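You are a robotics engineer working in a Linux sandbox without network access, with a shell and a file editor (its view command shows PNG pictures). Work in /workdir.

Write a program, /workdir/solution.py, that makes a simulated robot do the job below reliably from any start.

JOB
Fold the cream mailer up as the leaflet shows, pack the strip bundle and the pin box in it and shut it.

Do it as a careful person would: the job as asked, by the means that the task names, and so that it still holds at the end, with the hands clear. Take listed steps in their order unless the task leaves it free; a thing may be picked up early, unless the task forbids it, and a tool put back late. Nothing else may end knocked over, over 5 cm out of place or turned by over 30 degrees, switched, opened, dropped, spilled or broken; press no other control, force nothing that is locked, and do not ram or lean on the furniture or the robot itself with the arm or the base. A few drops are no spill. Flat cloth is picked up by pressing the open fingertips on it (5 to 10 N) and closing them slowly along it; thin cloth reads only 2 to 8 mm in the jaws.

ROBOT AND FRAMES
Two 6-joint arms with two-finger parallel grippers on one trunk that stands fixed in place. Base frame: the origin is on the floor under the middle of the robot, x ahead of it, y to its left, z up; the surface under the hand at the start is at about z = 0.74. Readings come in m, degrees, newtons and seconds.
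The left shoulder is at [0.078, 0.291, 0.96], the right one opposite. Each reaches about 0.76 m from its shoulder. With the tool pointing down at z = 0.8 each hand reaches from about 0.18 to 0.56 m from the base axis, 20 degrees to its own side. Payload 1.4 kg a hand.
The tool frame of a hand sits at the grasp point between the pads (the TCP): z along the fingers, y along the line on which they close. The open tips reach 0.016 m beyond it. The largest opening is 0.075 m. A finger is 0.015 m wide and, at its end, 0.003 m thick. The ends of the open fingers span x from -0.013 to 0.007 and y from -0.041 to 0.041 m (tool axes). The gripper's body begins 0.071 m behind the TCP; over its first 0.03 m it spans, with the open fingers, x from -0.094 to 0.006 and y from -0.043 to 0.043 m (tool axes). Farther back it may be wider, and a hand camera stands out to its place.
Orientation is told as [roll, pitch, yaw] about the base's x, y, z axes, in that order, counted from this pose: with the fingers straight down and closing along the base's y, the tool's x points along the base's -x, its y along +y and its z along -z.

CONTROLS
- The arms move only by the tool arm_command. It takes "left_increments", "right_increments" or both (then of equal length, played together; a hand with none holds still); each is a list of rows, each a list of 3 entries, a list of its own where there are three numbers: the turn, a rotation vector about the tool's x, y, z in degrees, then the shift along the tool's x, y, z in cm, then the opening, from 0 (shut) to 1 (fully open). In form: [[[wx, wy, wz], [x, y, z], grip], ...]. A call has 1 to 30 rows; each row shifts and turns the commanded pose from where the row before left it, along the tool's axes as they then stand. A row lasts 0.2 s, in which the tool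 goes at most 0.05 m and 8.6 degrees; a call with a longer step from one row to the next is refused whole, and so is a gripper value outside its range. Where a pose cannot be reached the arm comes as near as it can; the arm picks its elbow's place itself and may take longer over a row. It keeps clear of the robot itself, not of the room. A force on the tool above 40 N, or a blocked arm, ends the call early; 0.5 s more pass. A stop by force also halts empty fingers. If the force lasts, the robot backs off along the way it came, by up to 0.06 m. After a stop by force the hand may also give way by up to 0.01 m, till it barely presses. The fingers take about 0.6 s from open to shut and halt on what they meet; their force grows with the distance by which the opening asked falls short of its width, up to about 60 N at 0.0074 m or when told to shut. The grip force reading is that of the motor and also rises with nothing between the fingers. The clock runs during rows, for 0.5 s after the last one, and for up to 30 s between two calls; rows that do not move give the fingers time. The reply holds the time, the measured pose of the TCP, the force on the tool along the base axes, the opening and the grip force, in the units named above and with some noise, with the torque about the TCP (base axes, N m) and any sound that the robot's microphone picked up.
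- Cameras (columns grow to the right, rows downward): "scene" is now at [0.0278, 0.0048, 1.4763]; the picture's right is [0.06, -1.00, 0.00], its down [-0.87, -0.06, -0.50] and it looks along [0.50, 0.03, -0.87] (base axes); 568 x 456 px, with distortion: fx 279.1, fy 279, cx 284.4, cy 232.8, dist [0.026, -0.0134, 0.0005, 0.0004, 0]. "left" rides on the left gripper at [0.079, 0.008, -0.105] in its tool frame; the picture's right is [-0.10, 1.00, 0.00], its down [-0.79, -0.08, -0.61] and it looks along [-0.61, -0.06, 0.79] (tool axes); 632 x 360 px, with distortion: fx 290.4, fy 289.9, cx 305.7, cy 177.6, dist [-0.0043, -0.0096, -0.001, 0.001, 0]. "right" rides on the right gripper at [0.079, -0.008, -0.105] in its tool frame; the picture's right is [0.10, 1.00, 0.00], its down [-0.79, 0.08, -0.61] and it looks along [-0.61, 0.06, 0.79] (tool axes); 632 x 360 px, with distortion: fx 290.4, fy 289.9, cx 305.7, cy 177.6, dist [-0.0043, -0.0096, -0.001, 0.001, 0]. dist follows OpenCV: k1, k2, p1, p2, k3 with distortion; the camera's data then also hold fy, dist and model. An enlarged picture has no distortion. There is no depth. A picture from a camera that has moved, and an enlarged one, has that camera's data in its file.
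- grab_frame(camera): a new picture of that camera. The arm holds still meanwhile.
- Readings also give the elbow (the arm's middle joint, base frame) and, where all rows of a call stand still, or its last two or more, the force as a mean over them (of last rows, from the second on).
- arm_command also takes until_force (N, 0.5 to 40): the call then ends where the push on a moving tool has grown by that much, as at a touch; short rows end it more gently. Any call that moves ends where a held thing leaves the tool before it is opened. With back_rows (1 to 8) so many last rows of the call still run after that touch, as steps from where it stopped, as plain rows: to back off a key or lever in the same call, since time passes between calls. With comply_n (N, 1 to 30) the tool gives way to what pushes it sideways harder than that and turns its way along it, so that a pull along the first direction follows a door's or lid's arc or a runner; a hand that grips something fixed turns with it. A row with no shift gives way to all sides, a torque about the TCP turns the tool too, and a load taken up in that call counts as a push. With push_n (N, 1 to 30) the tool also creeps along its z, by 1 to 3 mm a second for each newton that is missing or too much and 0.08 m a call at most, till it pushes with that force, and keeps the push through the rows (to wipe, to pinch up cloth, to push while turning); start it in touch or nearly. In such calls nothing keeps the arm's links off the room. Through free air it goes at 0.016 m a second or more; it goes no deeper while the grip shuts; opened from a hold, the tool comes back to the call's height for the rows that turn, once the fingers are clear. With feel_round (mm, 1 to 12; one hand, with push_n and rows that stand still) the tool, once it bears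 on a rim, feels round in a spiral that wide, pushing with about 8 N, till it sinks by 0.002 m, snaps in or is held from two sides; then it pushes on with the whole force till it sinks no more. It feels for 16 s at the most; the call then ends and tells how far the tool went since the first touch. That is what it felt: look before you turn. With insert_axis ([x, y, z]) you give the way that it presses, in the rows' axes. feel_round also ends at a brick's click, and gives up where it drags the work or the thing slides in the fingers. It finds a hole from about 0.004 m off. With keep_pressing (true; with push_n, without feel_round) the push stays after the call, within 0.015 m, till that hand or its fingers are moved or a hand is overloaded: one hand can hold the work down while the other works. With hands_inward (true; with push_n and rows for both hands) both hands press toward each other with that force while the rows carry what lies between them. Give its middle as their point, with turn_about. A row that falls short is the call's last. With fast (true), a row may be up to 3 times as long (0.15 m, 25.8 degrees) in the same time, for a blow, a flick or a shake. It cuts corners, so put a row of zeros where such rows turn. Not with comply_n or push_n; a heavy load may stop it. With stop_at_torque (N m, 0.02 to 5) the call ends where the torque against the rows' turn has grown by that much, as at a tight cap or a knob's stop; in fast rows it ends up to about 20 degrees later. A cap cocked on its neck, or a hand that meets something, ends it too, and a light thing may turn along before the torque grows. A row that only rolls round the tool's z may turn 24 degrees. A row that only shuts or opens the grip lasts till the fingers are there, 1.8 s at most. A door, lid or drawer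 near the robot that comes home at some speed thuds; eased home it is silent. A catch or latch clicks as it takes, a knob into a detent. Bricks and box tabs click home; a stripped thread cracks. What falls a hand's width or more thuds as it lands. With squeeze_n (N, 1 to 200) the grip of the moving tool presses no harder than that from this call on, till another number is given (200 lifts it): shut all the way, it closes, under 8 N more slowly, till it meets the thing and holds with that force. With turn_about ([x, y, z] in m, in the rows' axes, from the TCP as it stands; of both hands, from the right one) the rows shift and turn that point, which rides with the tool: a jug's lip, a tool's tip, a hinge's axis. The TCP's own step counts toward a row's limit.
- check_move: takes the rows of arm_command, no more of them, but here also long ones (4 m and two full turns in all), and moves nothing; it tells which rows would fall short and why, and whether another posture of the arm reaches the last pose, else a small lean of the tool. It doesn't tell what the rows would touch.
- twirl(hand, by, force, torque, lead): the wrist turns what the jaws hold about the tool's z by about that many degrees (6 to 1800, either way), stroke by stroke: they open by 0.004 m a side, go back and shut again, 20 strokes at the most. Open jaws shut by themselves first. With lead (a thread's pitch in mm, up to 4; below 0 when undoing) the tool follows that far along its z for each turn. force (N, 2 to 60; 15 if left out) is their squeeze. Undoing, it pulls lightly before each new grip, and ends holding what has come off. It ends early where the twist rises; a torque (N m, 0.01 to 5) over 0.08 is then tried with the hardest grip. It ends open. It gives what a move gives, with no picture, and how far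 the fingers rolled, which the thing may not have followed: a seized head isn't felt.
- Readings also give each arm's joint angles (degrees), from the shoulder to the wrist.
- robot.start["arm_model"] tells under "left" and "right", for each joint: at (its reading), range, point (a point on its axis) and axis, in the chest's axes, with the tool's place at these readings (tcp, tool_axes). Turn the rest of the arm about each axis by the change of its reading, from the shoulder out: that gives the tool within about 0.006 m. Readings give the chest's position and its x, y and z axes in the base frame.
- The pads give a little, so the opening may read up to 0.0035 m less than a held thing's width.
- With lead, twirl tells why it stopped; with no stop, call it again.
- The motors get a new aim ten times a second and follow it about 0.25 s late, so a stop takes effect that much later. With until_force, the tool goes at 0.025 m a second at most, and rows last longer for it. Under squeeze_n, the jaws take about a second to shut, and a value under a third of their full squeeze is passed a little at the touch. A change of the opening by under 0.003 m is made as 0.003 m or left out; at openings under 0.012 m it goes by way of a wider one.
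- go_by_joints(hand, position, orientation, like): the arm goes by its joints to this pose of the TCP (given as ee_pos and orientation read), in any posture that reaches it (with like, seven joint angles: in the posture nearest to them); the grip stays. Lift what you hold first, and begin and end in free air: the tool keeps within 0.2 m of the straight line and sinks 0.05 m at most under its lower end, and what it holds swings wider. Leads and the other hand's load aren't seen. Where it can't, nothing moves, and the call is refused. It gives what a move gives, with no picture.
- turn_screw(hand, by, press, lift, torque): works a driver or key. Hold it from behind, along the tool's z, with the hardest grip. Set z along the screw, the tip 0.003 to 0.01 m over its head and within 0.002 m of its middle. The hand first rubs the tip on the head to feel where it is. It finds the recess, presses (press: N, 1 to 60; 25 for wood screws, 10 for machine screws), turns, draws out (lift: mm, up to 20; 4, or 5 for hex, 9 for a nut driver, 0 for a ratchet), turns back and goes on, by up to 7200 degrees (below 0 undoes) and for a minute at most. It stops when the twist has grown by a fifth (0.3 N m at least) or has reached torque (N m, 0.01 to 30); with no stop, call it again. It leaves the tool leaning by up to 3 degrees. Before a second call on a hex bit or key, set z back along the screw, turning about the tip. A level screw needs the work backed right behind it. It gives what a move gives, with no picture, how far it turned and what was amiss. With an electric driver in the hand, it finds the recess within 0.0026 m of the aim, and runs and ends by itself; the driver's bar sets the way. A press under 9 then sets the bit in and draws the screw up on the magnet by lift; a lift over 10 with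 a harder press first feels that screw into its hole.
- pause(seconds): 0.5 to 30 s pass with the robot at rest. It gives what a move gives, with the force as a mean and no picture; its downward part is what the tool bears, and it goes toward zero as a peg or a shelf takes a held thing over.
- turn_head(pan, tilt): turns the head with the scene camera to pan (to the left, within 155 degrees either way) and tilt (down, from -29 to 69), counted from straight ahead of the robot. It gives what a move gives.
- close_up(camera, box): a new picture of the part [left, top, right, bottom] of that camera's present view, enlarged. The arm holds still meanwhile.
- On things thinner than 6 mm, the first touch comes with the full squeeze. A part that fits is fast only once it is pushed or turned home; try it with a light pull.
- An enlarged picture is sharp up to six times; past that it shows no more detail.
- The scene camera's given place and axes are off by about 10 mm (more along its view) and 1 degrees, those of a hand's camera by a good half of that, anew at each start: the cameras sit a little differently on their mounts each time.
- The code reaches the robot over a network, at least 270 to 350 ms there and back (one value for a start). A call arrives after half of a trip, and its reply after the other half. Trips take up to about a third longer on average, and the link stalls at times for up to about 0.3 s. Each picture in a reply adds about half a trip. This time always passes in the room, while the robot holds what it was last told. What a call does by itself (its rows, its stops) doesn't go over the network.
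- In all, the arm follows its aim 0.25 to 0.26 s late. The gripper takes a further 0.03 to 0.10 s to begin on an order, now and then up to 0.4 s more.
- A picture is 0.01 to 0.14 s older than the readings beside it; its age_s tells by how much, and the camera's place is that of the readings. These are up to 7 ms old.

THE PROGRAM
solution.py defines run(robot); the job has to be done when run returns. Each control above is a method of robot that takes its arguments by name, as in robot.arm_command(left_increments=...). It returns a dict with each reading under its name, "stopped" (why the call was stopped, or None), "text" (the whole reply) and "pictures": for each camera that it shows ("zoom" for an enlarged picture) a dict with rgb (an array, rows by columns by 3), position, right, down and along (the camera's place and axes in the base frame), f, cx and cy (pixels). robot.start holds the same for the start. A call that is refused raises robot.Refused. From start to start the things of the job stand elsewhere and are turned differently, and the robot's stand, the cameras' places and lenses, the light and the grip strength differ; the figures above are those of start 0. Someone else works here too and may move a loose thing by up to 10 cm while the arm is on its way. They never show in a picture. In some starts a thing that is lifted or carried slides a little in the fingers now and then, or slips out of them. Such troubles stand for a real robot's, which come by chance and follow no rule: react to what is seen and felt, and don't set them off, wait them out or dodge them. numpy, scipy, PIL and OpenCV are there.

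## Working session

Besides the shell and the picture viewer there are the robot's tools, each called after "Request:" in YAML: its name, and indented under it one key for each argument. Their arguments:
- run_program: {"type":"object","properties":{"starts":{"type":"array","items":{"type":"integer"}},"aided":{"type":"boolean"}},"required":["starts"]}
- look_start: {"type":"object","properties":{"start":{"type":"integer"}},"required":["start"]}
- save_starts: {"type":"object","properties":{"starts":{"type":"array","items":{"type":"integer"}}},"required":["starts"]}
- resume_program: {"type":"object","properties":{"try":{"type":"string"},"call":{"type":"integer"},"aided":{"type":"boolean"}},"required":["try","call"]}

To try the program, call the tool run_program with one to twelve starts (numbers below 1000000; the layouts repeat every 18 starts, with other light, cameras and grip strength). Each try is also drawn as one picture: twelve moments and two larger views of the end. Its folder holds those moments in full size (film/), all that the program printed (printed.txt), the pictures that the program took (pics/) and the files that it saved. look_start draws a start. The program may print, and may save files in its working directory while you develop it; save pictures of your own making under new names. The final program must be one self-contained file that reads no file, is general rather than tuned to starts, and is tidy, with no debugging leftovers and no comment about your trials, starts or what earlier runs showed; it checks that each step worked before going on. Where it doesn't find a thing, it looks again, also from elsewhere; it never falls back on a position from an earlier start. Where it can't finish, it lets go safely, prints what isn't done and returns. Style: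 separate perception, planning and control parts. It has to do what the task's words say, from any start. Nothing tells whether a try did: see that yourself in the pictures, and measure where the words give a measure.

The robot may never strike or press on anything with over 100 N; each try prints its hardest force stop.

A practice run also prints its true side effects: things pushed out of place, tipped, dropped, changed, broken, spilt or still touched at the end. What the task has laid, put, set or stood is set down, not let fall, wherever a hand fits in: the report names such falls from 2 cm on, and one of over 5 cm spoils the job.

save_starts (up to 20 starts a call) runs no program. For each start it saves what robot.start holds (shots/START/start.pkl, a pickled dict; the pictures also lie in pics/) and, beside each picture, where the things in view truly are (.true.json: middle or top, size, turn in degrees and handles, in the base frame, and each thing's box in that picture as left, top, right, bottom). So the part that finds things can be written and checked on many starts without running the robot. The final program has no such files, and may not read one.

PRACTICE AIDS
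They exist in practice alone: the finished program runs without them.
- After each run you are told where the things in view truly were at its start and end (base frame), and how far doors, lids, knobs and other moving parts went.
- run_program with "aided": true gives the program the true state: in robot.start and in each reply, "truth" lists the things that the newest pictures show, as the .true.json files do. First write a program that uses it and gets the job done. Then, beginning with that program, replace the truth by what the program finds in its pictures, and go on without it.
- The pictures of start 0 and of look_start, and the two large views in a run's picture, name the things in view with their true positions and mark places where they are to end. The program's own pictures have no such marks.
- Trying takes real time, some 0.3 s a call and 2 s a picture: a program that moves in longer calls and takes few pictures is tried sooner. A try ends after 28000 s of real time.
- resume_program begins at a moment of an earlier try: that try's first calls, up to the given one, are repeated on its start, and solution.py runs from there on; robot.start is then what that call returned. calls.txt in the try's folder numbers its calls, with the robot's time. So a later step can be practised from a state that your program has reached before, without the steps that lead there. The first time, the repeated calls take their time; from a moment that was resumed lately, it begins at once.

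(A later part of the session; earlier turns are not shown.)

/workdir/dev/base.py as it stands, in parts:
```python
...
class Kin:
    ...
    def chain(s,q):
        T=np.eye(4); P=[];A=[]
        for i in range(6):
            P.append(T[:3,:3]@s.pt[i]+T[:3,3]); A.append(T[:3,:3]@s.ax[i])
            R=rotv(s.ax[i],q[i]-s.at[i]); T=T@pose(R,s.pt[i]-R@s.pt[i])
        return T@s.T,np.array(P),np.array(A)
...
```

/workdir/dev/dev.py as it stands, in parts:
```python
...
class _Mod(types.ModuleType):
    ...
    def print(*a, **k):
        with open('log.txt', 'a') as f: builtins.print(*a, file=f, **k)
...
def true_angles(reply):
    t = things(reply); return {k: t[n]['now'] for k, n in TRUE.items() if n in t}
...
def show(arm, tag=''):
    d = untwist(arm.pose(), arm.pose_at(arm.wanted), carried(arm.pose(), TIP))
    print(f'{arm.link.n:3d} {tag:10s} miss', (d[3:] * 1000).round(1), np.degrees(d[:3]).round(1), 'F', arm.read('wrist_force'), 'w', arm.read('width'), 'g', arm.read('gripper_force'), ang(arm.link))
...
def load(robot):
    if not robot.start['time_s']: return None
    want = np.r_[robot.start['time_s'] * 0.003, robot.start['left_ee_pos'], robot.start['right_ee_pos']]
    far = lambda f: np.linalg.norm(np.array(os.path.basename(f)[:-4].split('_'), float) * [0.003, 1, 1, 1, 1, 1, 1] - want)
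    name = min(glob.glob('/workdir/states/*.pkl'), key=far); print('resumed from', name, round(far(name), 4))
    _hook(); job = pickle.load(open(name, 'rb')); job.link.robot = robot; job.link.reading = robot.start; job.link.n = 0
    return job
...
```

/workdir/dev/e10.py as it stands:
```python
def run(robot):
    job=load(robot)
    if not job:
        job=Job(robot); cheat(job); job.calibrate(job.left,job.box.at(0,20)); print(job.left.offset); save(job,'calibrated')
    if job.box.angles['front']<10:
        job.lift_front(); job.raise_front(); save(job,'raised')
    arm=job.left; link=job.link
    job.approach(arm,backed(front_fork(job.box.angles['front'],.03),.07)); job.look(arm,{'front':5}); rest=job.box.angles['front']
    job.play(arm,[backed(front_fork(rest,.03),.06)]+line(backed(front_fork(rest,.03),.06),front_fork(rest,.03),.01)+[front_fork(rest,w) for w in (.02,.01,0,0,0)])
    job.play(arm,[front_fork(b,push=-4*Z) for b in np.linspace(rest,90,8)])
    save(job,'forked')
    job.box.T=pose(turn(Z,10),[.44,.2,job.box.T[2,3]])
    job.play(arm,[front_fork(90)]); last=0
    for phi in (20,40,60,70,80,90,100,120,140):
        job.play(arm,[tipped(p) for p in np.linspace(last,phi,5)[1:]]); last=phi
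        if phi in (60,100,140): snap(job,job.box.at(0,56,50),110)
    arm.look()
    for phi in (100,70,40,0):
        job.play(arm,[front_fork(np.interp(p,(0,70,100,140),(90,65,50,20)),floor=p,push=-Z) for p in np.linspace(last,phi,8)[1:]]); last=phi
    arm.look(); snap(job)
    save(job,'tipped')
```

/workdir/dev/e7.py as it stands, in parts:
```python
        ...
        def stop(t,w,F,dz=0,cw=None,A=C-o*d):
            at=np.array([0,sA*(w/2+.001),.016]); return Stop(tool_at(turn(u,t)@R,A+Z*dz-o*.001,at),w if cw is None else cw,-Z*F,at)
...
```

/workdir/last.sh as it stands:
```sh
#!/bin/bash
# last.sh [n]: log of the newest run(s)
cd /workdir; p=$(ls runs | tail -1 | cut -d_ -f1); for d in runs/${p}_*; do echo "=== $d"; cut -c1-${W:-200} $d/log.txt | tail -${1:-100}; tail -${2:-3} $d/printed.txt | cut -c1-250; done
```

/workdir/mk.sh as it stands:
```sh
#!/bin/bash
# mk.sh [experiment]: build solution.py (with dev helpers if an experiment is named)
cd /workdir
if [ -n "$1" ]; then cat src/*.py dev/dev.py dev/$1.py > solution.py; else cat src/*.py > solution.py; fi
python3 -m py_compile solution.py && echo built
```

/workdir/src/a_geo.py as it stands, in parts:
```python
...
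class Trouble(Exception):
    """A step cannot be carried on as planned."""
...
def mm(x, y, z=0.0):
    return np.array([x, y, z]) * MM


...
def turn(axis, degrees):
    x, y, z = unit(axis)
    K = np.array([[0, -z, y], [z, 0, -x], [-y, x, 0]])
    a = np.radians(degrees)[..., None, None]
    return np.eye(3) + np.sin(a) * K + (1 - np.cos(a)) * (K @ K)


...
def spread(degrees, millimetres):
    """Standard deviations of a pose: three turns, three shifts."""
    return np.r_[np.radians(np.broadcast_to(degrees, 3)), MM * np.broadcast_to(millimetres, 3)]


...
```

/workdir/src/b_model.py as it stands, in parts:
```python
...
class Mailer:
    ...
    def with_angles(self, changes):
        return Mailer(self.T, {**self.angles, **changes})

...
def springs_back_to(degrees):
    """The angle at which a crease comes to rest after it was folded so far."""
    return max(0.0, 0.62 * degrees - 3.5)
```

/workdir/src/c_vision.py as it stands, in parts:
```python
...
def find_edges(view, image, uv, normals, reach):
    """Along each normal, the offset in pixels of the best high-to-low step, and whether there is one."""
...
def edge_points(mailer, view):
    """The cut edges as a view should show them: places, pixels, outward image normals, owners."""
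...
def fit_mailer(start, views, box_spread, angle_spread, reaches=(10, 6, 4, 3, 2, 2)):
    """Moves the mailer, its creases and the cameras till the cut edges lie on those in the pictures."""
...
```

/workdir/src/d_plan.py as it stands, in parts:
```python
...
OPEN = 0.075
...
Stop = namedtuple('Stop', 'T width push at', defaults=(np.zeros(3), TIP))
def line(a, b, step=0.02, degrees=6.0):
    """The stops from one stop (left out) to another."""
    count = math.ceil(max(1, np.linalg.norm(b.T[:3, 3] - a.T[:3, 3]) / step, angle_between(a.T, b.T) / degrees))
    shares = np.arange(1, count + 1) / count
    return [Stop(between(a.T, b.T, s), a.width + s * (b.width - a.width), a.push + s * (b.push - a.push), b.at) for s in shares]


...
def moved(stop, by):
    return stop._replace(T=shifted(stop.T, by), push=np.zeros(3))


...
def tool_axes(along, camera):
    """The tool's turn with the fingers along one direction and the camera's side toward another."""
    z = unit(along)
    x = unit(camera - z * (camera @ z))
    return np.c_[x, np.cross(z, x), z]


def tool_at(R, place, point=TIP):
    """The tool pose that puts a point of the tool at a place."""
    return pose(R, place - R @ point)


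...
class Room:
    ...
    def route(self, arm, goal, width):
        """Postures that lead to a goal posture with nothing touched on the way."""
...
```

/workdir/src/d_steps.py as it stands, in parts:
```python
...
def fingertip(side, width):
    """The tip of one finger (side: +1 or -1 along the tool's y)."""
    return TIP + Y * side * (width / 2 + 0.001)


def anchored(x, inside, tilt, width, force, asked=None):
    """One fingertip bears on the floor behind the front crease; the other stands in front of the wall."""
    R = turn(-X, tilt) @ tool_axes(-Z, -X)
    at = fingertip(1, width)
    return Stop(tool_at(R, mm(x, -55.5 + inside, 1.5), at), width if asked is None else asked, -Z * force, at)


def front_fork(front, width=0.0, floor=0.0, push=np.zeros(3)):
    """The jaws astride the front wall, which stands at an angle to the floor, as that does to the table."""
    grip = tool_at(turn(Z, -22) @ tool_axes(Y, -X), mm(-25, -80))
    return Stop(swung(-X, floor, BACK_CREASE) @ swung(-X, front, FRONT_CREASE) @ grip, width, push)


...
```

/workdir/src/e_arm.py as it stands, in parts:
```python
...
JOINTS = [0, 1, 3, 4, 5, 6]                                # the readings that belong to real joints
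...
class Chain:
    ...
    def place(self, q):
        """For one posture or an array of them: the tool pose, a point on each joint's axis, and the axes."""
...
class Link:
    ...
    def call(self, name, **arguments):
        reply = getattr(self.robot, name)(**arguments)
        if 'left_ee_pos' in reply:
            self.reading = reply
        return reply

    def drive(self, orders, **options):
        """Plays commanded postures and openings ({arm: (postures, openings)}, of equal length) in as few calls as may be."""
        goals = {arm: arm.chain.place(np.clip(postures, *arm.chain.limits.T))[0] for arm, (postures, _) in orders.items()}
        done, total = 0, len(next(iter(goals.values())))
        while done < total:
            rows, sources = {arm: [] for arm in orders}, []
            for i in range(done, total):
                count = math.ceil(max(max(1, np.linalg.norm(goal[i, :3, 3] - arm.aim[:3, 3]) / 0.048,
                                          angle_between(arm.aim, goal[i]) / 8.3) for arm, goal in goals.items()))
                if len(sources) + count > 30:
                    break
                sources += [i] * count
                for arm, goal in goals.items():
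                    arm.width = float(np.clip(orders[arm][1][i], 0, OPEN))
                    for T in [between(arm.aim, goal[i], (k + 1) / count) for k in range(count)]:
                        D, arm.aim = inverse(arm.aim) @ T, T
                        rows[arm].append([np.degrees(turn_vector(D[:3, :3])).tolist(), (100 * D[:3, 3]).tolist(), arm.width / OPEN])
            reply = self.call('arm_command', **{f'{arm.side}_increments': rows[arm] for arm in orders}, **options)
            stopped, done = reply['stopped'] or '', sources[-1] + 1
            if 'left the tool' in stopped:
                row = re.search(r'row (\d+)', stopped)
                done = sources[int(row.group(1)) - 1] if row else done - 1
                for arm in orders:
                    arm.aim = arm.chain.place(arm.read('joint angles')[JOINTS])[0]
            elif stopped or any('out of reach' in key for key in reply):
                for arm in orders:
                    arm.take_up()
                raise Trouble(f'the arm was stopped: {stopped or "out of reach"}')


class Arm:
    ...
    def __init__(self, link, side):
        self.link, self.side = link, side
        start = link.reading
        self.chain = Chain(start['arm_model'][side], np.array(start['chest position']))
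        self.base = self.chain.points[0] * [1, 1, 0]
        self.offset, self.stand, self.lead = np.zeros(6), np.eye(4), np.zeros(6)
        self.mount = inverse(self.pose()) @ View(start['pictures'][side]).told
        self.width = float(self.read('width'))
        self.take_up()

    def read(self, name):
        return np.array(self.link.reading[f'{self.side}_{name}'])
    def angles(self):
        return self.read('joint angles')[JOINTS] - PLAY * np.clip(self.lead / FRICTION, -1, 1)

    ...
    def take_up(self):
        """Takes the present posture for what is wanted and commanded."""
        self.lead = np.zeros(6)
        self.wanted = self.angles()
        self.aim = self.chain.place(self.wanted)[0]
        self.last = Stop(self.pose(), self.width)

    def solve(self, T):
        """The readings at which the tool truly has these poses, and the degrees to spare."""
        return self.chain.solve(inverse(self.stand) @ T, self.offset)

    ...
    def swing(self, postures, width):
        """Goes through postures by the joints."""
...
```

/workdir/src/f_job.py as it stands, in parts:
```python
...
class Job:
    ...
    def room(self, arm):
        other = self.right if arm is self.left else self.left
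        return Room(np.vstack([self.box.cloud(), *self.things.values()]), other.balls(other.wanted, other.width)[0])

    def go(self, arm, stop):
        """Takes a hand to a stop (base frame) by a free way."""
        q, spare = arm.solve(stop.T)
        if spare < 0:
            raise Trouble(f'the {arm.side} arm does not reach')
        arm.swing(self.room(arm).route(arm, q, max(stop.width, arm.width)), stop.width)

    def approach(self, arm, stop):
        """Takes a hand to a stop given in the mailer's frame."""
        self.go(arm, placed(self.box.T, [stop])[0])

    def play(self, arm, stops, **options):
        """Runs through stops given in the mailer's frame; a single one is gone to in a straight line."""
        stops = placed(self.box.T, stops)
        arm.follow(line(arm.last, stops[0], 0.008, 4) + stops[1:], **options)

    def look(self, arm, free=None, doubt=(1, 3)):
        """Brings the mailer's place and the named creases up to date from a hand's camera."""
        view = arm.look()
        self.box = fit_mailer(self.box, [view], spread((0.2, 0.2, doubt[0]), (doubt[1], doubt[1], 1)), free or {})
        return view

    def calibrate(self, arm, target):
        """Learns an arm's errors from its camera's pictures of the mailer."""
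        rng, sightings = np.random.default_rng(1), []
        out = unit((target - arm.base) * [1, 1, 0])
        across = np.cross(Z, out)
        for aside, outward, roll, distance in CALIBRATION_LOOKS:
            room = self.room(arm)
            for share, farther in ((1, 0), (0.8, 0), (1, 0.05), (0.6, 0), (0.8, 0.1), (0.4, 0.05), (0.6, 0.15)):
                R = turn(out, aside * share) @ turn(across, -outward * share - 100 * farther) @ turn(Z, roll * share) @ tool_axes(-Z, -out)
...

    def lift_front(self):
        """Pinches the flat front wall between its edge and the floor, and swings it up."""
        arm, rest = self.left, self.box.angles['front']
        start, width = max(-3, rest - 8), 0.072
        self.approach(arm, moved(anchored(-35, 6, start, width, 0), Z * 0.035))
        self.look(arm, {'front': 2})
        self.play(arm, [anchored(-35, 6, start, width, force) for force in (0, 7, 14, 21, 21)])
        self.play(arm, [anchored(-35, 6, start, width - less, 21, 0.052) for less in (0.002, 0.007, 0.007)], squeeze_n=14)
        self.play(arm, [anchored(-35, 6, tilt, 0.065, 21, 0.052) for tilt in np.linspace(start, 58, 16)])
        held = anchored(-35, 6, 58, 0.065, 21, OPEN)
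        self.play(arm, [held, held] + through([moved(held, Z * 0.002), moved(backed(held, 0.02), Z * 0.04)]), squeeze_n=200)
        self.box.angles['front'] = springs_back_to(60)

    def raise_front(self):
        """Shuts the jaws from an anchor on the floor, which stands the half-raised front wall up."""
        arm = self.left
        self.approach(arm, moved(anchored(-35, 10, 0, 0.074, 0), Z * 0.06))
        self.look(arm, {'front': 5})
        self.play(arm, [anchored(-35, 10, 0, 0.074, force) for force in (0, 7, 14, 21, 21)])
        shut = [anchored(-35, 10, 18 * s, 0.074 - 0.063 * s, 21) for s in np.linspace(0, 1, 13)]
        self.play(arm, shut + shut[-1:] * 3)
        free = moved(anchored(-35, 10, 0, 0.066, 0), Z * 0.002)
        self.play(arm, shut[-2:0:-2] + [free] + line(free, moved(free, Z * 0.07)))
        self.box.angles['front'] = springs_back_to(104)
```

```bash
cd /workdir && W=260 ./last.sh
```

```text
=== runs/026_start12
resumed from /workdir/states/31.0_0.3196_0.2355_0.8297_0.2927_-0.4097_0.9530.pkl 0.0001
    look l [(78, 78)] [ 0.2  -0.93 -2.13 -1.13] front=-0(0)
  3 l874       miss [-1.  -1.3 -0.9] [-1.   0.5  0.3] F [-0.7  4.5 21.3] w 0.0714 g 0.0  | [0.396, 0.21, 0.741] 9.0 t0
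  4 l875       miss [-0.1 -2.6 -0.2] [-0.9  0.2  0.2] F [ 0.9 -0.6 18.7] w 0.0637 g 13.7  | [0.397, 0.208, 0.741] 9.0 t0
  5 l876       miss [ 0.5  2.6 -8.3] [ 2.1 -0.8  0.1] F [ 1.6 -3.7 18. ] w 0.0525 g 0.1 front=8 | [0.397, 0.209, 0.741] 9.0 t0
  6 l878       miss [-0.7  0.2  1.6] [-0.6  0.4  0.1] F [-0.7 -1.4 -3.8] w 0.0749 g 0.0 front=8 | [0.394, 0.214, 0.742] 8.0 t0
    look l [(66, 87)] [-0.44 -3.47  3.12  1.57] front=25(8)
  9 l886       miss [-1.7  0.4 -3.4] [0.2 0.1 0. ] F [ 1.1 -1.6 22.4] w 0.0749 g 0.2 front=8 | [0.394, 0.214, 0.741] 8.0 t0
 10 l888       miss [ 3.2 -9.2 -1.6] [-1.5 -1.1 -0.3] F [ 2.9 -5.7 14.8] w 0.0101 g 0.1 front=2 back=-1 | [0.395, 0.235, 0.744] 6.0 t2
 11 l890       miss [-0.7  1.3 -0.7] [-0.   0.3  0.3] F [ 0.9 -0.5 -2.8] w 0.0658 g 0.1 front=7 | [0.395, 0.238, 0.742] 6.0 t0
== checkpoint raised: call 12
    look l [(74, 114)] [ 0.22  0.15 12.17  1.8 ] front=61(7)
 15 l984       miss [-1.6  2.2 -0.2] [ 0.4  0.4 -0.1] F [-0.6 -0.2  1.6] w 0.0 g 39.4 front=7 | [0.395, 0.238, 0.742] 6.0 t0
 16 l985       miss [-12.5   6.1  -5.4] [ 1.2  2.3 -0.2] F [ 3.6 -3.2 -3.7] w 0.0 g 39.0 front=7 | [0.395, 0.238, 0.742] 6.0 t0
== checkpoint forked: call 17
 18 l988       miss [-0.4  0.7 -0.3] [-0.2  0.1  0.1] F [-6.5  4.2  0.4] w 0.0 g 39.7 front=7 | [0.395, 0.238, 0.742] 6.0 t0
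 19 l990       miss [-13.3   7.1  -8.9] [1.8 2.7 0.2] F [ 2.6 -1.6 -2.2] w 0.0 g 39.6 front=7 | [0.395, 0.238, 0.742] 6.0 t0
 20 l990       miss [-10.7   5.6 -11.7] [2.1 2.7 0.6] F [ 2.  -0.2 -2.2] w 0.0 g 39.6 front=7 | [0.395, 0.238, 0.742] 6.0 t0
 21 l990       miss [ -7.1   5.3 -15.5] [2.6 2.5 1.1] F [1.1 1.  1.9] w 0.0 g 38.6 front=7 | [0.395, 0.238, 0.742] 6.0 t0
 23 l990       miss [ -6.9   8.5 -19.9] [3.8 3.1 1.8] F [ 1.1 -0.8 -2.9] w 0.0 g 40.1 front=7 | [0.395, 0.238, 0.742] 6.0 t0
 24 l990       miss [ -7.6  14.7 -24.1] [5.6 3.5 2.1] F [-2.1 -3.8 -0.2] w 0.0 g 39.3 front=7 | [0.395, 0.238, 0.742] 6.0 t0
 25 l990       miss [ -8.   15.  -25.8] [6.2 3.5 1.6] F [-3.8 -5.4  1.3] w 0.0 g 39.5 front=7 | [0.395, 0.238, 0.742] 6.0 t0
 26 l990       miss [ -8.   14.9 -25.6] [6.4 3.3 0.6] F [-1.9 -2.6  1.7] w 0.0 g 39.4 front=7 | [0.395, 0.238, 0.742] 6.0 t0
 28 l990       miss [ -7.5   9.3 -22.6] [ 5.5  2.2 -0.9] F [-1.7 -3.8  0.9] w 0.0 g 38.7 front=7 | [0.395, 0.238, 0.742] 6.0 t0
 29 l990       miss [ -6.7   3.6 -18.6] [ 4.2  0.8 -2.1] F [-1.3 -4.4  2.3] w 0.0 g 39.0 front=7 | [0.395, 0.238, 0.742] 6.0 t0
 32 l994       miss [-2.   1.3 -2.8] [0.2 0.7 0.3] F [ 1.9  4.  -0.6] w 0.0 g 38.9 front=7 | [0.395, 0.238, 0.742] 6.0 t0
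 33 l994       miss [-1.5  2.2 -2.7] [0.7 0.6 0.6] F [ 3.3  1.8 -0.8] w 0.0 g 39.6 front=7 | [0.395, 0.238, 0.742] 6.0 t0
 34 l994       miss [-3.8  2.  -4.4] [0.4 1.1 0.2] F [-3.4  1.1  0.2] w 0.0 g 39.3 front=7 | [0.395, 0.238, 0.742] 6.0 t0
 35 l994       miss [-3.6  1.7 -1.3] [ 0.1  0.6 -0. ] F [-3.3  2.6  1.1] w 0.0 g 39.8 front=7 | [0.395, 0.238, 0.742] 6.0 t0
== checkpoint tipped: call 38
```

```bash
cd /workdir && cat > dev/e11.py <<'E'
def run(robot):
    job=load(robot); arm=job.left; link=job.link
    def st(inside,tilt,w,F,asked=None,lat=0):
        s=anchored(-35,inside,tilt,w,F,asked); return s._replace(push=s.push+Y*lat)
    def flatten():
        a=Stop(tool_at(tool_axes(-Z,-X),mm(-35,-103,60)),0)
        job.approach(arm,a); b=Stop(tool_at(tool_axes(-Z,-X),mm(-35,-100,1.5)),0)
        job.play(arm,line(a,b,.006)+[b._replace(push=-8*Z)]*5,squeeze_n=200); job.play(arm,line(b,a))
        job.box.angles['front']=true_angles(link.truth)['front']
    for variant in ('pos','lat','pos_fast','sq_slow'):
        print('-----',variant)
        rest=job.box.angles['front']; t0=max(-3,rest-8)
        d=10 if 'pos' in variant else 6
        job.approach(arm,moved(st(d,t0,.075,0),Z*.035)); job.look(arm,{'front':2})
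        job.play(arm,[st(d,t0,.075,F) for F in (0,7,14,21,21)])
        if 'pos' in variant:
            way=lambda t: st(np.interp(t,(t0,25),(d-4,-1)),t,np.interp(t,(t0,25),(.0635,.0565)),21,np.interp(t,(t0,25),(.0615,.0535)))
            job.play(arm,[st(d,t0,.070,21),way(t0),way(t0)])
            if 'fast' in variant: job.play(arm,[way(t) for t in np.linspace(t0,30,10)])
            else:
                for t in np.arange(t0+4,30,4): job.play(arm,[way(t)])
        else:
            lat=5 if variant=='lat' else 0
            job.play(arm,[st(d,t0,w,21,.05,lat) for w in (.07,.065,.065,.065)],squeeze_n=10 if lat else 16)
            job.play(arm,[st(d,t,.065,21,.05,lat) for t in np.linspace(t0,30,10 if lat else 24)])
        job.play(arm,[st(0,30,.06,21,OPEN)]*2+line(st(0,30,.06,0,OPEN),moved(st(0,30,.06,0,OPEN),Z*.06)),squeeze_n=200)
        job.box.angles['front']=true_angles(link.truth)['front']
        flatten()
E
./mk.sh e11
```

```text
built
```

Request:
resume_program:
  try: "025_start12"
  call: 14
  aided: true

```text
start 12: the program crashed; ended at 85 s after 30 calls; force stops 1, the hardest at 40 N; side effects: none; picture: runs/027_start12/film.png
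truly, at the start (base frame, m): cream mailer middle [0.396, 0.21, 0.741], turned 9.0 degrees; strip bundle middle [0.318, -0.092, 0.756], turned 101.0 degrees; cream mailer inside top [0.396, 0.214, 0.743], turned 9.0 degrees; pin box middle [0.406, -0.074, 0.756], turned 94.0 degrees; cream mailer left back ear middle [0.27, 0.276, 0.741], turned to 0.0 degrees (shut 90.0, open 0.0); cream mailer left outer wall middle [0.275, 0.191, 0.741], turned to -0.0 degrees (shut 90.0, open 0.0); cream mailer back wall middle [0.383, 0.295, 0.741], turned to -0.0 degrees (shut 90.0, open 0.0); cream mailer left wall top middle [0.242, 0.186, 0.741], turned to 0.0 degrees (shut 90.0, open 0.0); cream mailer left lid wing middle [0.267, 0.363, 0.741], turned to 0.0 degrees (shut 90.0, open 0.0); cream mailer left inner wall middle [0.21, 0.181, 0.741], turned to 0.0 degrees (shut 90.0, open 0.0); cream mailer lid middle [0.37, 0.378, 0.741], turned to -0.0 degrees (shut 90.0, open 0.0); cream mailer left front ear middle [0.296, 0.108, 0.741], turned to -0.0 degrees (shut 90.0, open 0.0); cream mailer front wall middle [0.41, 0.125, 0.741], turned to 0.0 degrees (shut 90.0, open 0.0); cream mailer right back ear middle [0.496, 0.311, 0.741], turned to 0.0 degrees (shut 90.0, open 0.0); cream mailer tuck flap middle [0.357, 0.458, 0.741], turned to -0.0 degrees (shut 90.0, open 0.0); cream mailer right lid wing middle [0.472, 0.395, 0.741], turned to 0.0 degrees (shut 90.0, open 0.0)
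truly, at the end (base frame, m): cream mailer middle [0.394, 0.219, 0.742], turned 8.0 degrees; strip bundle middle [0.318, -0.092, 0.756], turned 101.0 degrees; cream mailer inside top [0.393, 0.223, 0.743], turned 8.0 degrees; pin box middle [0.406, -0.074, 0.756], turned 94.0 degrees; cream mailer front wall middle [0.405, 0.134, 0.747], turned to 11.8 degrees (shut 90.0, open 0.0); cream mailer left front ear middle [0.292, 0.12, 0.747], turned to 0.0 degrees (shut 90.0, open 0.0); cream mailer left outer wall middle [0.272, 0.202, 0.742], turned to 0.6 degrees (shut 90.0, open 0.0); cream mailer right front ear middle [0.519, 0.151, 0.747], turned to 0.1 degrees (shut 90.0, open 0.0); cream mailer left wall top middle [0.24, 0.198, 0.742], turned to 0.0 degrees (shut 90.0, open 0.0); cream mailer back wall middle [0.382, 0.304, 0.742], turned to -0.0 degrees (shut 90.0, open 0.0); cream mailer right outer wall middle [0.516, 0.235, 0.742], turned to 0.2 degrees (shut 90.0, open 0.0); cream mailer left inner wall middle [0.208, 0.193, 0.743], turned to -0.0 degrees (shut 90.0, open 0.0); cream mailer left back ear middle [0.269, 0.287, 0.742], turned to 0.3 degrees (shut 90.0, open 0.0); cream mailer right wall top middle [0.548, 0.24, 0.742], turned to -0.0 degrees (shut 90.0, open 0.0); black order tray middle [0.362, -0.085, 0.745], turned 98.0 degrees; cream mailer right back ear middle [0.496, 0.318, 0.742], turned to 0.1 degrees (shut 90.0, open 0.0)
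truly, parts that move: cream mailer left back ear turns from 90 (shut) to 0 (open) degrees: 0 at the start, 0 to 0.3 on the way, 0.3 at the end; cream mailer left outer wall turns from 90 (shut) to 0 (open) degrees: -0 at the start, -0 to 0.9 on the way, 0.6 at the end; cream mailer back wall turns from 90 (shut) to 0 (open) degrees: -0 at the start, -0.2 to -0 on the way, -0 at the end; cream mailer left wall top turns from 90 (shut) to 0 (open) degrees: 0 at the start, 0 to 0 on the way, 0 at the end; cream mailer left lid wing turns from 90 (shut) to 0 (open) degrees: 0 at the start, 0 to 0 on the way, 0 at the end; cream mailer left inner wall turns from 90 (shut) to 0 (open) degrees: 0 at the start, 0 to 0 on the way, -0 at the end; cream mailer lid turns from 90 (shut) to 0 (open) degrees: -0 at the start, -0 to -0 on the way, -0 at the end; cream mailer left front ear turns from 90 (shut) to 0 (open) degrees: -0 at the start, -0 to -0 on the way, 0 at the end
Traceback (most recent call last):
  File "solution.py", line 993, in run
    job.play(arm,[st(d,t0,.070,21),way(t0),way(t0)])
    ~~~~~~~~^^^^^^^^^^^^^^^^^^^^^^^^^^^^^^^^^^^^^^^^
  File "solution.py", line 958, in _shown
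    _play(self, arm, stops, **kw)
    ~~~~~^^^^^^^^^^^^^^^^^^^^^^^^
  File "solution.py", line 823, in play
    arm.follow(line(arm.last, stops[0], 0.008, 4) + stops[1:], **options)
    ~~~~~~~~~~^^^^^^^^^^^^^^^^^^^^^^^^^^^^^^^^^^^^^^^^^^^^^^^^^^^^^^^^^^^
  File "solution.py", line 743, in follow
    self.link.drive({self: self.orders(stops)}, **options)
    ~~~~~~~~~~~~~~~^^^^^^^^^^^^^^^^^^^^^^^^^^^^^^^^^^^^^^^
  File "solution.py", line 669, in drive
    raise Trouble(f'the arm was stopped: {stopped or "out of reach"}')
<run_path>.Trouble: the arm was stopped: stopped in row 3 (left hand): the force on the tool passed its limit at 40 N (the readings are from after the stop); the commanded pose is now the measured one
```

```bash
cd /workdir && W=260 ./last.sh
```

```text
=== runs/027_start12
resumed from /workdir/states/31.0_0.3196_0.2355_0.8297_0.2927_-0.4097_0.9530.pkl 0.0001
----- pos
    look l [(80, 80)] [ 0.19 -0.58 -1.56 -0.11] front=0(0)
  3 l990       miss [-0.7 -1.2 -1.5] [-1.1  0.5  0. ] F [-0.1  4.  21.4] w 0.0742 g 0.0  | [0.396, 0.21, 0.741] 9.0 t0
  4 l993       miss [ 0.3 -3.1 -1.2] [-1.3  0.2  0. ] F [-2.1  1.6 18.3] w 0.063 g 9.4  | [0.397, 0.209, 0.741] 9.0 t0
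  5 l996       miss [ 0.3 -1.9 -1.7] [-0.1 -0.2 -0. ] F [ 1.8 -3.6 17.1] w 0.063 g 14.6 front=4 | [0.397, 0.209, 0.741] 9.0 t0
  6 l996       miss [ 0.4 -1.4 -1.8] [ 0.1 -0.3 -0.1] F [ 1.4 -2.8 16.6] w 0.0602 g 7.2 front=7 | [0.397, 0.21, 0.741] 9.0 t0
  7 l996       miss [ 0.7 -0.1 -1.6] [ 0.1 -0.3 -0.1] F [ 3.1 -2.7 19.6] w 0.0602 g 6.6 front=11 | [0.397, 0.21, 0.741] 9.0 t0
  8 l996       miss [ 0.9 -0.3 -1.8] [ 0.6 -0.5 -0. ] F [ 1.9 -3.9 17.8] w 0.0588 g 7.9 front=15 | [0.397, 0.21, 0.741] 9.0 t0
  9 l996       miss [ 0.8 -0.2 -1.9] [ 0.5 -0.6 -0.1] F [ 2.8 -3.1 18.5] w 0.057 g 7.3 front=19 | [0.397, 0.21, 0.741] 9.0 t0
 10 l996       miss [ 0.4  0.5 -2.2] [ 1.1 -0.5 -0. ] F [ 2.  -3.7 17.1] w 0.0556 g 8.8 front=22 | [0.397, 0.21, 0.741] 9.0 t0
   # 11 stopped in row 2 (left hand): the held thing left the tool; the commanded pose is now the measured one
 12 l996       miss [ 0.3  2.8 -4.6] [ 1.3 -0.9 -0.5] F [ 2.6 -1.9 21.7] w 0.0518 g 0.0 front=4 | [0.396, 0.21, 0.742] 9.0 t0
 13 l996       miss [ 0.6  3.  -4.3] [ 1.3 -0.8 -0.3] F [ 1.5 -3.4 19. ] w 0.0518 g 0.0 front=4 | [0.396, 0.21, 0.742] 9.0 t0
 14 l1001      miss [-0.1  0.4 -2.7] [ 0.5  0.2 -0.1] F [ 5.  -1.7 -2.1] w 0.0745 g 0.1 front=4 | [0.394, 0.213, 0.742] 8.0 t0
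 16 l983       miss [ 1.   6.2 -0.7] [ 1.7 -0.6 -0.1] F [-1.  -1.3 13.6] w 0.0 g 39.1 front=3 | [0.394, 0.213, 0.744] 8.0 t3
 17 l983       miss [ 0.   5.1 -6.2] [ 1.8 -0.2 -0.3] F [-0.9  2.  -2. ] w 0.0 g 39.5 front=4 | [0.394, 0.213, 0.742] 8.0 t0
----- lat
    look l [(71, 72)] [-0.87 -1.16  2.47 -0.57] front=4(4)
 20 l990       miss [ 1.6  3.8 -1.7] [-0.7  0.4 -0.2] F [-1.3  4.8 23.9] w 0.0738 g 0.1 front=4 | [0.394, 0.213, 0.742] 8.0 t0
 21 l999       miss [ 1.6  3.4 -2.3] [-0.4  0.2 -0. ] F [ 2.4 -6.9 20.5] w 0.0683 g 7.2 front=5 | [0.395, 0.211, 0.741] 8.0 t0
 22 l1000      miss [ 1.   7.2 -5.3] [ 2.8 -0.8  0.2] F [ 2.5 -6.4 21. ] w 0.0605 g 7.2 front=37 outer-=1 | [0.395, 0.214, 0.741] 8.0 t0
 23 l1001      miss [-0.2  1.2 -2.7] [0.6 0.1 0.1] F [ 2.6  0.  -2.3] w 0.0749 g 0.1 front=13 | [0.394, 0.214, 0.742] 8.0 t0
 25 l983       miss [ 1.1  5.5 -0.2] [ 1.8 -0.6 -0.1] F [-2.1 -0.9 14.1] w 0.0 g 37.5 front=8 | [0.395, 0.214, 0.749] 8.0 t8
 26 l983       miss [ 0.3  5.1 -6.6] [ 1.9 -0.3 -0.4] F [ 0.3  1.  -2.8] w 0.0 g 37.6 front=10 | [0.394, 0.214, 0.742] 8.0 t0
----- pos_fast
    look l [(67, 69)] [-0.13  0.82  0.9   0.1 ] front=11(10)
 29 l990       miss [ 0.9  5.9 -3.5] [ 1.6 -0.4 -0.3] F [-0.2 -1.5 25.1] w 0.0749 g 0.1 front=10 | [0.394, 0.214, 0.741] 8.0 t0
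   # 30 stops so far: 1, the hardest at 40 N
   # 30 stopped in row 3 (left hand): the force on the tool passed its limit at 40 N (the readings are from after the stop); the commanded pose is now the measured one
  File "solution.py", line 669, in drive
    raise Trouble(f'the arm was stopped: {stopped or "out of reach"}')
<run_path>.Trouble: the arm was stopped: stopped in row 3 (left hand): the force on the tool passed its limit at 40 N (the readings are from after the stop); the commanded pose is now the measured one
```

```bash
cd /workdir && python3 - <<'E'
s=open('src/e_arm.py').read()
s=s.replace('''                    arm.aim = arm.chain.place(arm.read('joint angles')[JOINTS])[0]
''','''                    arm.aim, arm.adrift = arm.chain.place(arm.read('joint angles')[JOINTS])[0], True
''')
s=s.replace('''                    arm.take_up()
''','''                    arm.take_up()
                    arm.adrift = True
''')
s=s.replace('''        self.take_up()

    def read''','''        self.adrift = False
        self.take_up()

    def read''')
s=s.replace('''    def solve(self, T):
        """The readings at which''','''    def regain(self):
        """After a stop the commanded pose is known only roughly; in free air it is set outright."""
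        roll, pitch, yaw = Rotation.from_matrix(self.aim[:3, :3] * [-1, 1, -1]).as_euler('xyz', degrees=True)
        self.link.call('go_by_joints', hand=self.side, position=self.aim[:3, 3].tolist(), orientation=[roll, pitch, yaw],
                       like=self.read('joint angles').tolist())
        self.adrift = False

    def solve(self, T):
        """The readings at which''')
open('src/e_arm.py','w').write(s)

s=open('src/c_vision.py').read()
s=s.rstrip('\n')+'''


def agreement(mailer, views):
    """How many more of the expected edge points are found in the pictures than are missed."""
    total = 0
    for view in views:
        _, uv, normals, _ = edge_points(mailer, view)
        if len(uv):
            offset, ok = find_edges(view, view.light, uv, normals, 2.5)
            total += np.sum(2 * ok * np.exp(-0.5 * (offset / 1.5) ** 2) - 0.8)
    return total


def search_folds(mailer, views, ranges):
    """Tries each doubtful crease over its range of angles, and keeps those that suit the pictures best."""
    for name, (low, high) in ranges.items():
        trials = [mailer.with_angles({name: angle}) for angle in np.arange(low, high + 1, 2.5)]
        mailer = max(trials, key=lambda trial: agreement(trial, views))
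    return mailer


'''
open('src/c_vision.py','w').write(s)

s=open('src/d_steps.py').read()
a=s.index('def anchored'); b=s.index('def front_fork')
s=s[:a]+'''def front_pinch(tilt, width, force, asked):
    """One fingertip bears on the floor just behind the front crease; the other stands before the wall's edge."""
    at = fingertip(1, width)
    return Stop(tool_at(turn(-X, tilt) @ tool_axes(-Z, -X), mm(-35, -50.5, 1.5), at), asked, (0.2 * Y - Z) * force, at)


'''+s[b:]
open('src/d_steps.py','w').write(s)

s=open('src/f_job.py').read()
s=s.replace('''        arm.swing(self.room(arm).route(arm, q, max(stop.width, arm.width)), stop.width)
''','''        way = self.room(arm).route(arm, q, max(stop.width, arm.width))
        arm.swing(way, stop.width)
        if arm.adrift:
            arm.regain()
''')
a=s.index('    def look(self'); b=s.index('    def calibrate')
s=s[:a]+'''    def look(self, arm, ranges=None, doubt=(1, 3)):
        """Brings the mailer's place, and the creases with a range of angles given, up to date from a hand's camera."""
        views, ranges = [arm.look()], ranges or {}
        box_spread = spread((0.2, 0.2, doubt[0]), (doubt[1], doubt[1], 1))
        rough = fit_mailer(self.box, views, box_spread, {name: (high - low) / 2 for name, (low, high) in ranges.items()})
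        self.box = fit_mailer(search_folds(rough, views, ranges), views, box_spread, dict.fromkeys(ranges, 2), (4, 3, 2, 2))
        return views[0]

'''+s[b:]
a=s.index('    def lift_front')
s=s[:a]+'''    def raise_front(self):
        """Pinches the front wall between its edge and the floor and swings it up, till it stays up far enough."""
        arm, above = self.left, moved(front_pinch(-3, 0.072, 0, 0.072), Z * 0.055)
        for _ in range(6):
            self.approach(arm, above)
            self.look(arm, {'front': (0, 70)})
            rest = self.box.angles['front']
            if rest > 44:
                return
            width = 0.0645 * math.cos(math.radians(rest))
            self.play(arm, [front_pinch(-3, 0.072, force, 0.072) for force in (0, 7, 14, 20, 20)])
            self.play(arm, [front_pinch(-3, w, 20, width - 0.013) for w in np.linspace(0.070, width, 5)], squeeze_n=14)
            top = min(56, 88 - rest)
            self.play(arm, [front_pinch(tilt, width, 20, width - 0.013) for tilt in np.linspace(-3, top, 20)] + [front_pinch(top, width, 20, width - 0.013)] * 3)
            back = [front_pinch(top * (1 - s), width + s * (0.072 - width), 15, width + s * (0.072 - width)) for s in np.linspace(0, 1, 9)]
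            self.play(arm, back + line(moved(back[-1], Z * 0.002), above), squeeze_n=200)
            self.box.angles['front'] = springs_back_to(top + rest)
        raise Trouble('the front wall does not come up')

'''
open('src/f_job.py','w').write(s)
s=open('src/b_model.py').read()
s=s.replace("max(0.0, 0.62 * degrees - 3.5)","max(0.0, 0.68 * degrees - 12)")
open('src/b_model.py','w').write(s)
s=open('dev/e10.py').read()
s=s.replace("job.lift_front(); ","job.left.adrift=False; show(job.left); job.left.regain(); show(job.left); ").replace("{'front':5}","{'front':(40,70)}")
open('dev/e10.py','w').write(s)
E
./mk.sh e10
```

```text
built
```

Request:
resume_program:
  try: "025_start12"
  call: 14
  aided: true

```text
start 12: the program ran to its end; ended at 127 s after 48 calls; force stops 0; side effects: kit box front is still touched; picture: runs/028_start12/film.png
truly, at the start (base frame, m): cream mailer middle [0.396, 0.21, 0.741], turned 9.0 degrees; strip bundle middle [0.318, -0.092, 0.756], turned 101.0 degrees; cream mailer inside top [0.396, 0.214, 0.743], turned 9.0 degrees; pin box middle [0.406, -0.074, 0.756], turned 94.0 degrees; cream mailer left back ear middle [0.27, 0.276, 0.741], turned to 0.0 degrees (shut 90.0, open 0.0); cream mailer left outer wall middle [0.275, 0.191, 0.741], turned to -0.0 degrees (shut 90.0, open 0.0); cream mailer back wall middle [0.383, 0.295, 0.741], turned to -0.0 degrees (shut 90.0, open 0.0); cream mailer left wall top middle [0.242, 0.186, 0.741], turned to 0.0 degrees (shut 90.0, open 0.0); cream mailer left lid wing middle [0.267, 0.363, 0.741], turned to 0.0 degrees (shut 90.0, open 0.0); cream mailer left inner wall middle [0.21, 0.181, 0.741], turned to 0.0 degrees (shut 90.0, open 0.0); cream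 mailer lid middle [0.37, 0.378, 0.741], turned to -0.0 degrees (shut 90.0, open 0.0); cream mailer left front ear middle [0.296, 0.108, 0.741], turned to -0.0 degrees (shut 90.0, open 0.0); cream mailer front wall middle [0.41, 0.125, 0.741], turned to 0.0 degrees (shut 90.0, open 0.0); cream mailer right back ear middle [0.496, 0.311, 0.741], turned to 0.0 degrees (shut 90.0, open 0.0); cream mailer tuck flap middle [0.357, 0.458, 0.741], turned to -0.0 degrees (shut 90.0, open 0.0); cream mailer right lid wing middle [0.472, 0.395, 0.741], turned to 0.0 degrees (shut 90.0, open 0.0)
truly, at the end (base frame, m): cream mailer middle [0.438, 0.205, 0.742], turned 10.0 degrees; strip bundle middle [0.318, -0.092, 0.756], turned 101.0 degrees; cream mailer inside top [0.437, 0.209, 0.744], turned 10.0 degrees; pin box middle [0.406, -0.074, 0.756], turned 94.0 degrees; cream mailer front wall middle [0.448, 0.149, 0.771], turned to 88.9 degrees (shut 90.0, open 0.0); cream mailer left front ear middle [0.335, 0.128, 0.771], turned to -1.3 degrees (shut 90.0, open 0.0); cream mailer left outer wall middle [0.317, 0.184, 0.743], turned to -0.3 degrees (shut 90.0, open 0.0); cream mailer left wall top middle [0.284, 0.178, 0.743], turned to -0.0 degrees (shut 90.0, open 0.0); cream mailer right front ear middle [0.561, 0.168, 0.769], turned to -1.3 degrees (shut 90.0, open 0.0); cream mailer back wall middle [0.423, 0.29, 0.742], turned to -0.0 degrees (shut 90.0, open 0.0); cream mailer left back ear middle [0.31, 0.268, 0.743], turned to 0.1 degrees (shut 90.0, open 0.0); cream mailer right outer wall middle [0.559, 0.226, 0.742], turned to 0.9 degrees (shut 90.0, open 0.0); cream mailer left inner wall middle [0.252, 0.172, 0.743], turned to -0.0 degrees (shut 90.0,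 open 0.0); cream mailer right wall top middle [0.591, 0.232, 0.742], turned to -0.0 degrees (shut 90.0, open 0.0); cream mailer right back ear middle [0.536, 0.308, 0.742], turned to 0.9 degrees (shut 90.0, open 0.0); cream mailer right inner wall middle [0.623, 0.237, 0.742], turned to -0.1 degrees (shut 90.0, open 0.0)
truly, parts that move: cream mailer left back ear turns from 90 (shut) to 0 (open) degrees: 0 at the start, 0 to 0.1 on the way, 0.1 at the end; cream mailer left outer wall turns from 90 (shut) to 0 (open) degrees: -0 at the start, -0.3 to 0.6 on the way, -0.3 at the end; cream mailer back wall turns from 90 (shut) to 0 (open) degrees: -0 at the start, -0 to 9.6 on the way, -0 at the end; cream mailer left wall top turns from 90 (shut) to 0 (open) degrees: 0 at the start, 0 to 0 on the way, -0 at the end; cream mailer left lid wing turns from 90 (shut) to 0 (open) degrees: 0 at the start, 0 to 0 on the way, 0 at the end; cream mailer left inner wall turns from 90 (shut) to 0 (open) degrees: 0 at the start, 0 to 0 on the way, -0 at the end; cream mailer lid turns from 90 (shut) to 0 (open) degrees: -0 at the start, -0.1 to 7.8 on the way, 3.9 at the end; cream mailer left front ear turns from 90 (shut) to 0 (open) degrees: -0 at the start, -1.7 to -0 on the way, -1.3 at the end
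```

```bash
cd /workdir && W=200 ./last.sh
```

```text
=== runs/028_start12
resumed from /workdir/states/31.0_0.3196_0.2355_0.8297_0.2927_-0.4097_0.9530.pkl 0.0001
  0            miss [-5.3  1.5 -1.8] [ 0.4  1.1 -0. ] F [ 2.6 -0.2 -0.6] w 0.0749 g 0.1  | [0.396, 0.21, 0.741] 9.0 t0
  1            miss [-5.3  1.5 -1.8] [ 0.4  1.1 -0. ] F [ 2.3  0.2 -0.9] w 0.0749 g 0.0  | [0.396, 0.21, 0.741] 9.0 t0
    look l [(94, 94)] [ 0.21 -1.53 -1.9  -0.82] front=-0(0)
  4 l910       miss [-0.6  0.4 -1.2] [-0.6  0.3 -0. ] F [ 1.6  0.9 21.1] w 0.0717 g 0.1  | [0.396, 0.21, 0.741] 9.0 t0
  5 l911       miss [ 0.3 -1.8 -0.4] [-0.7 -0.3 -0.3] F [ 2.3 -5.  17.8] w 0.0623 g 13.1  | [0.397, 0.208, 0.741] 9.0 t0
  6 l913       miss [ 0.4  4.3 -9.4] [ 2.6 -0.3  0.2] F [ 1.5 -3.9 17.6] w 0.0508 g 0.1 front=8 | [0.397, 0.21, 0.742] 9.0 t0
  7 l915       miss [-0.2 -1.  -0.8] [-0.  -0.1  0.1] F [ 3.3  0.  -3.2] w 0.0707 g 0.0 front=8 | [0.397, 0.211, 0.742] 9.0 t0
    look l [(89, 90)] [-0.03  0.86  1.34  1.29] front=7(8)
 10 l910       miss [-1.7 -0.3 -2.9] [-0.6  0.5 -0.4] F [ 1.6 -2.1 21.1] w 0.0707 g 0.0 front=8 | [0.397, 0.211, 0.742] 9.0 t0
 11 l911       miss [-0.6 -1.8 -1.9] [-0.5 -0.2 -0.4] F [ 1.8 -5.7 17.9] w 0.0605 g 14.4 front=9 | [0.397, 0.209, 0.742] 9.0 t0
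 12 l913       miss [-0.8  5.4 -8.6] [ 2.5 -0.1  0.2] F [ 0.9 -3.1 21.4] w 0.0542 g 11.0 front=65 | [0.396, 0.216, 0.741] 9.0 t0
 13 l915       miss [-0.4  0.5  0.2] [ 0.   0.2 -0. ] F [ 0.2 -0.4 -1.9] w 0.0703 g 0.1 front=29 | [0.396, 0.216, 0.742] 9.0 t0
    look l [(74, 85)] [ 0.28  0.08  5.33 -0.1 ] front=29(29)
 16 l910       miss [-1.3  1.6 -2.8] [-0.5  0.4 -0.7] F [-0.6 -1.9 22. ] w 0.07 g 0.1 front=29 | [0.396, 0.216, 0.742] 9.0 t0
 17 l911       miss [-0.8  3.9 -1.9] [ 0.6 -0.1 -0.5] F [-0.5 -3.7 15.6] w 0.0441 g 1.4 front=43 | [0.396, 0.214, 0.741] 9.0 t0
 18 l913       miss [ -0.    5.4 -10.3] [3.3 0.1 0.3] F [ 1.4 -4.7 20.1] w 0.0423 g 0.1 front=97 | [0.396, 0.215, 0.741] 9.0 t0
 19 l915       miss [-0.8 -0.1  0.4] [ 0.   0.3 -0.2] F [ 3.8 -1.9 -2.8] w 0.07 g 0.1 front=50 | [0.396, 0.215, 0.742] 9.0 t0
    look l [(69, 76)] [ 0.05  0.89 -1.58  0.62] front=50(50)
== checkpoint raised: call 22
    look l [(103, 111)] [-0.34 -1.57  1.17 -0.18] front=50(50)
 25 l1010      miss [-0.9  0.6 -1.2] [ 0.2  0.2 -0.2] F [-1.4  0.1  1.9] w 0.0021 g 51.3 front=50 | [0.397, 0.215, 0.742] 9.0 t0
 26 l1011      miss [-0.6  0.5 -2.3] [ 0.6 -0.2 -0.7] F [ 3.5 -3.2  0.9] w 0.0021 g 50.9 front=89 | [0.396, 0.218, 0.741] 8.0 t0
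== checkpoint forked: call 27
 28 l1014      miss [-1.9  3.5  0.2] [ 1.   0.2 -0.2] F [-4.4  2.4  0.9] w 0.0021 g 50.2 front=87 back=1 | [0.439, 0.206, 0.743] 10.0 t1
 29 l1016      miss [-7.6  7.7 -8.3] [ 2.4  1.6 -0.3] F [ 5.4 -3.5 -2.4] w 0.0021 g 50.7 front=99 back=6 lid=5 ear_b+=1 | [0.431, 0.216, 0.76] 9.0 t11
 30 l1016      miss [ -9.6   6.9 -12.9] [2.8 2.  0.4] F [ 1.8 -0.1 -1.6] w 0.0021 g 50.9 front=113 back=7 lid=6 ear_b+=1 | [0.426, 0.233, 0.783] 10.0 t17
 31 l1016      miss [ -7.3   5.2 -16.5] [3.2 2.1 1. ] F [-0.7 -0.4  3.7] w 0.0021 g 51.1 front=127 back=7 lid=6 ear_b+=1 | [0.424, 0.259, 0.801] 11.0 t21
 33 l1016      miss [ -4.6   9.8 -19.5] [4.5 2.6 1.7] F [ 3.1  0.5 -2.8] w 0.0021 g 51.3 front=125 back=7 lid=6 ear_b+=1 | [0.423, 0.281, 0.804] 12.0 t22
 34 l1016      miss [ -4.9  15.6 -24.1] [6.2 2.7 2.1] F [ 0.1 -2.4 -0.2] w 0.0021 g 51.3 front=124 back=7 lid=6 ear_b+=1 | [0.42, 0.304, 0.804] 12.0 t22
 35 l1016      miss [ -7.1  16.6 -27. ] [6.8 3.2 1.5] F [-1.8 -4.   1.4] w 0.0021 g 51.1 front=124 back=7 lid=6 ear_b+=1 | [0.415, 0.324, 0.803] 12.0 t21
 36 l1016      miss [ -6.9  15.6 -27. ] [7.2 2.6 0.6] F [-2.1 -2.5  0.3] w 0.0021 g 50.9 front=124 back=7 lid=6 ear_b+=1 | [0.412, 0.342, 0.802] 11.0 t21
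 38 l1016      miss [ -6.8  10.8 -23.7] [ 6.   1.5 -1.4] F [-2.  -5.6  1.2] w 0.0021 g 51.1 front=129 back=7 lid=6 ear_b+=1 | [0.408, 0.374, 0.794] 8.0 t20
 39 l1016      miss [ -6.7   5.1 -20.1] [ 4.8  0.9 -2.6] F [-0.8 -3.4  3. ] w 0.0021 g 51.8 front=136 back=10 lid=8 ear_f+=-1 ear_b+=1 ear_f-=-1 | [0.404, 0.397, 0.773] 7.0 t19
 42 l1020      miss [-0.1  2.8 -5.1] [1.4 0.2 0.3] F [ 1.6  3.5 -1.2] w 0.0021 g 51.5 front=123 back=6 lid=6 ear_f+=-1 ear_b+=1 ear_f-=-1 | [0.419, 0.33, 0.823] 10.0 t26
 43 l1020      miss [-2.7  2.6 -3.6] [0.9 0.8 0.5] F [2.6 2.  0.8] w 0.0021 g 50.8 front=110 back=5 lid=5 ear_f+=-1 ear_b+=1 ear_f-=-1 | [0.425, 0.274, 0.821] 10.0 t24
 44 l1020      miss [-5.4  2.9 -5.4] [1.  1.3 0.3] F [-0.6  2.   0.3] w 0.0021 g 50.7 front=98 back=4 lid=4 ear_f+=-1 ear_b+=1 ear_f-=-1 | [0.43, 0.229, 0.794] 10.0 t16
 45 l1020      miss [-3.2  3.1 -1.5] [0.7 0.3 0.3] F [-3.   1.3  1.9] w 0.0021 g 51.3 front=89 ear_f+=-1 ear_b+=1 outer+=1 ear_f-=-1 | [0.438, 0.205, 0.742] 10.0 t0
== checkpoint tipped: call 48
```

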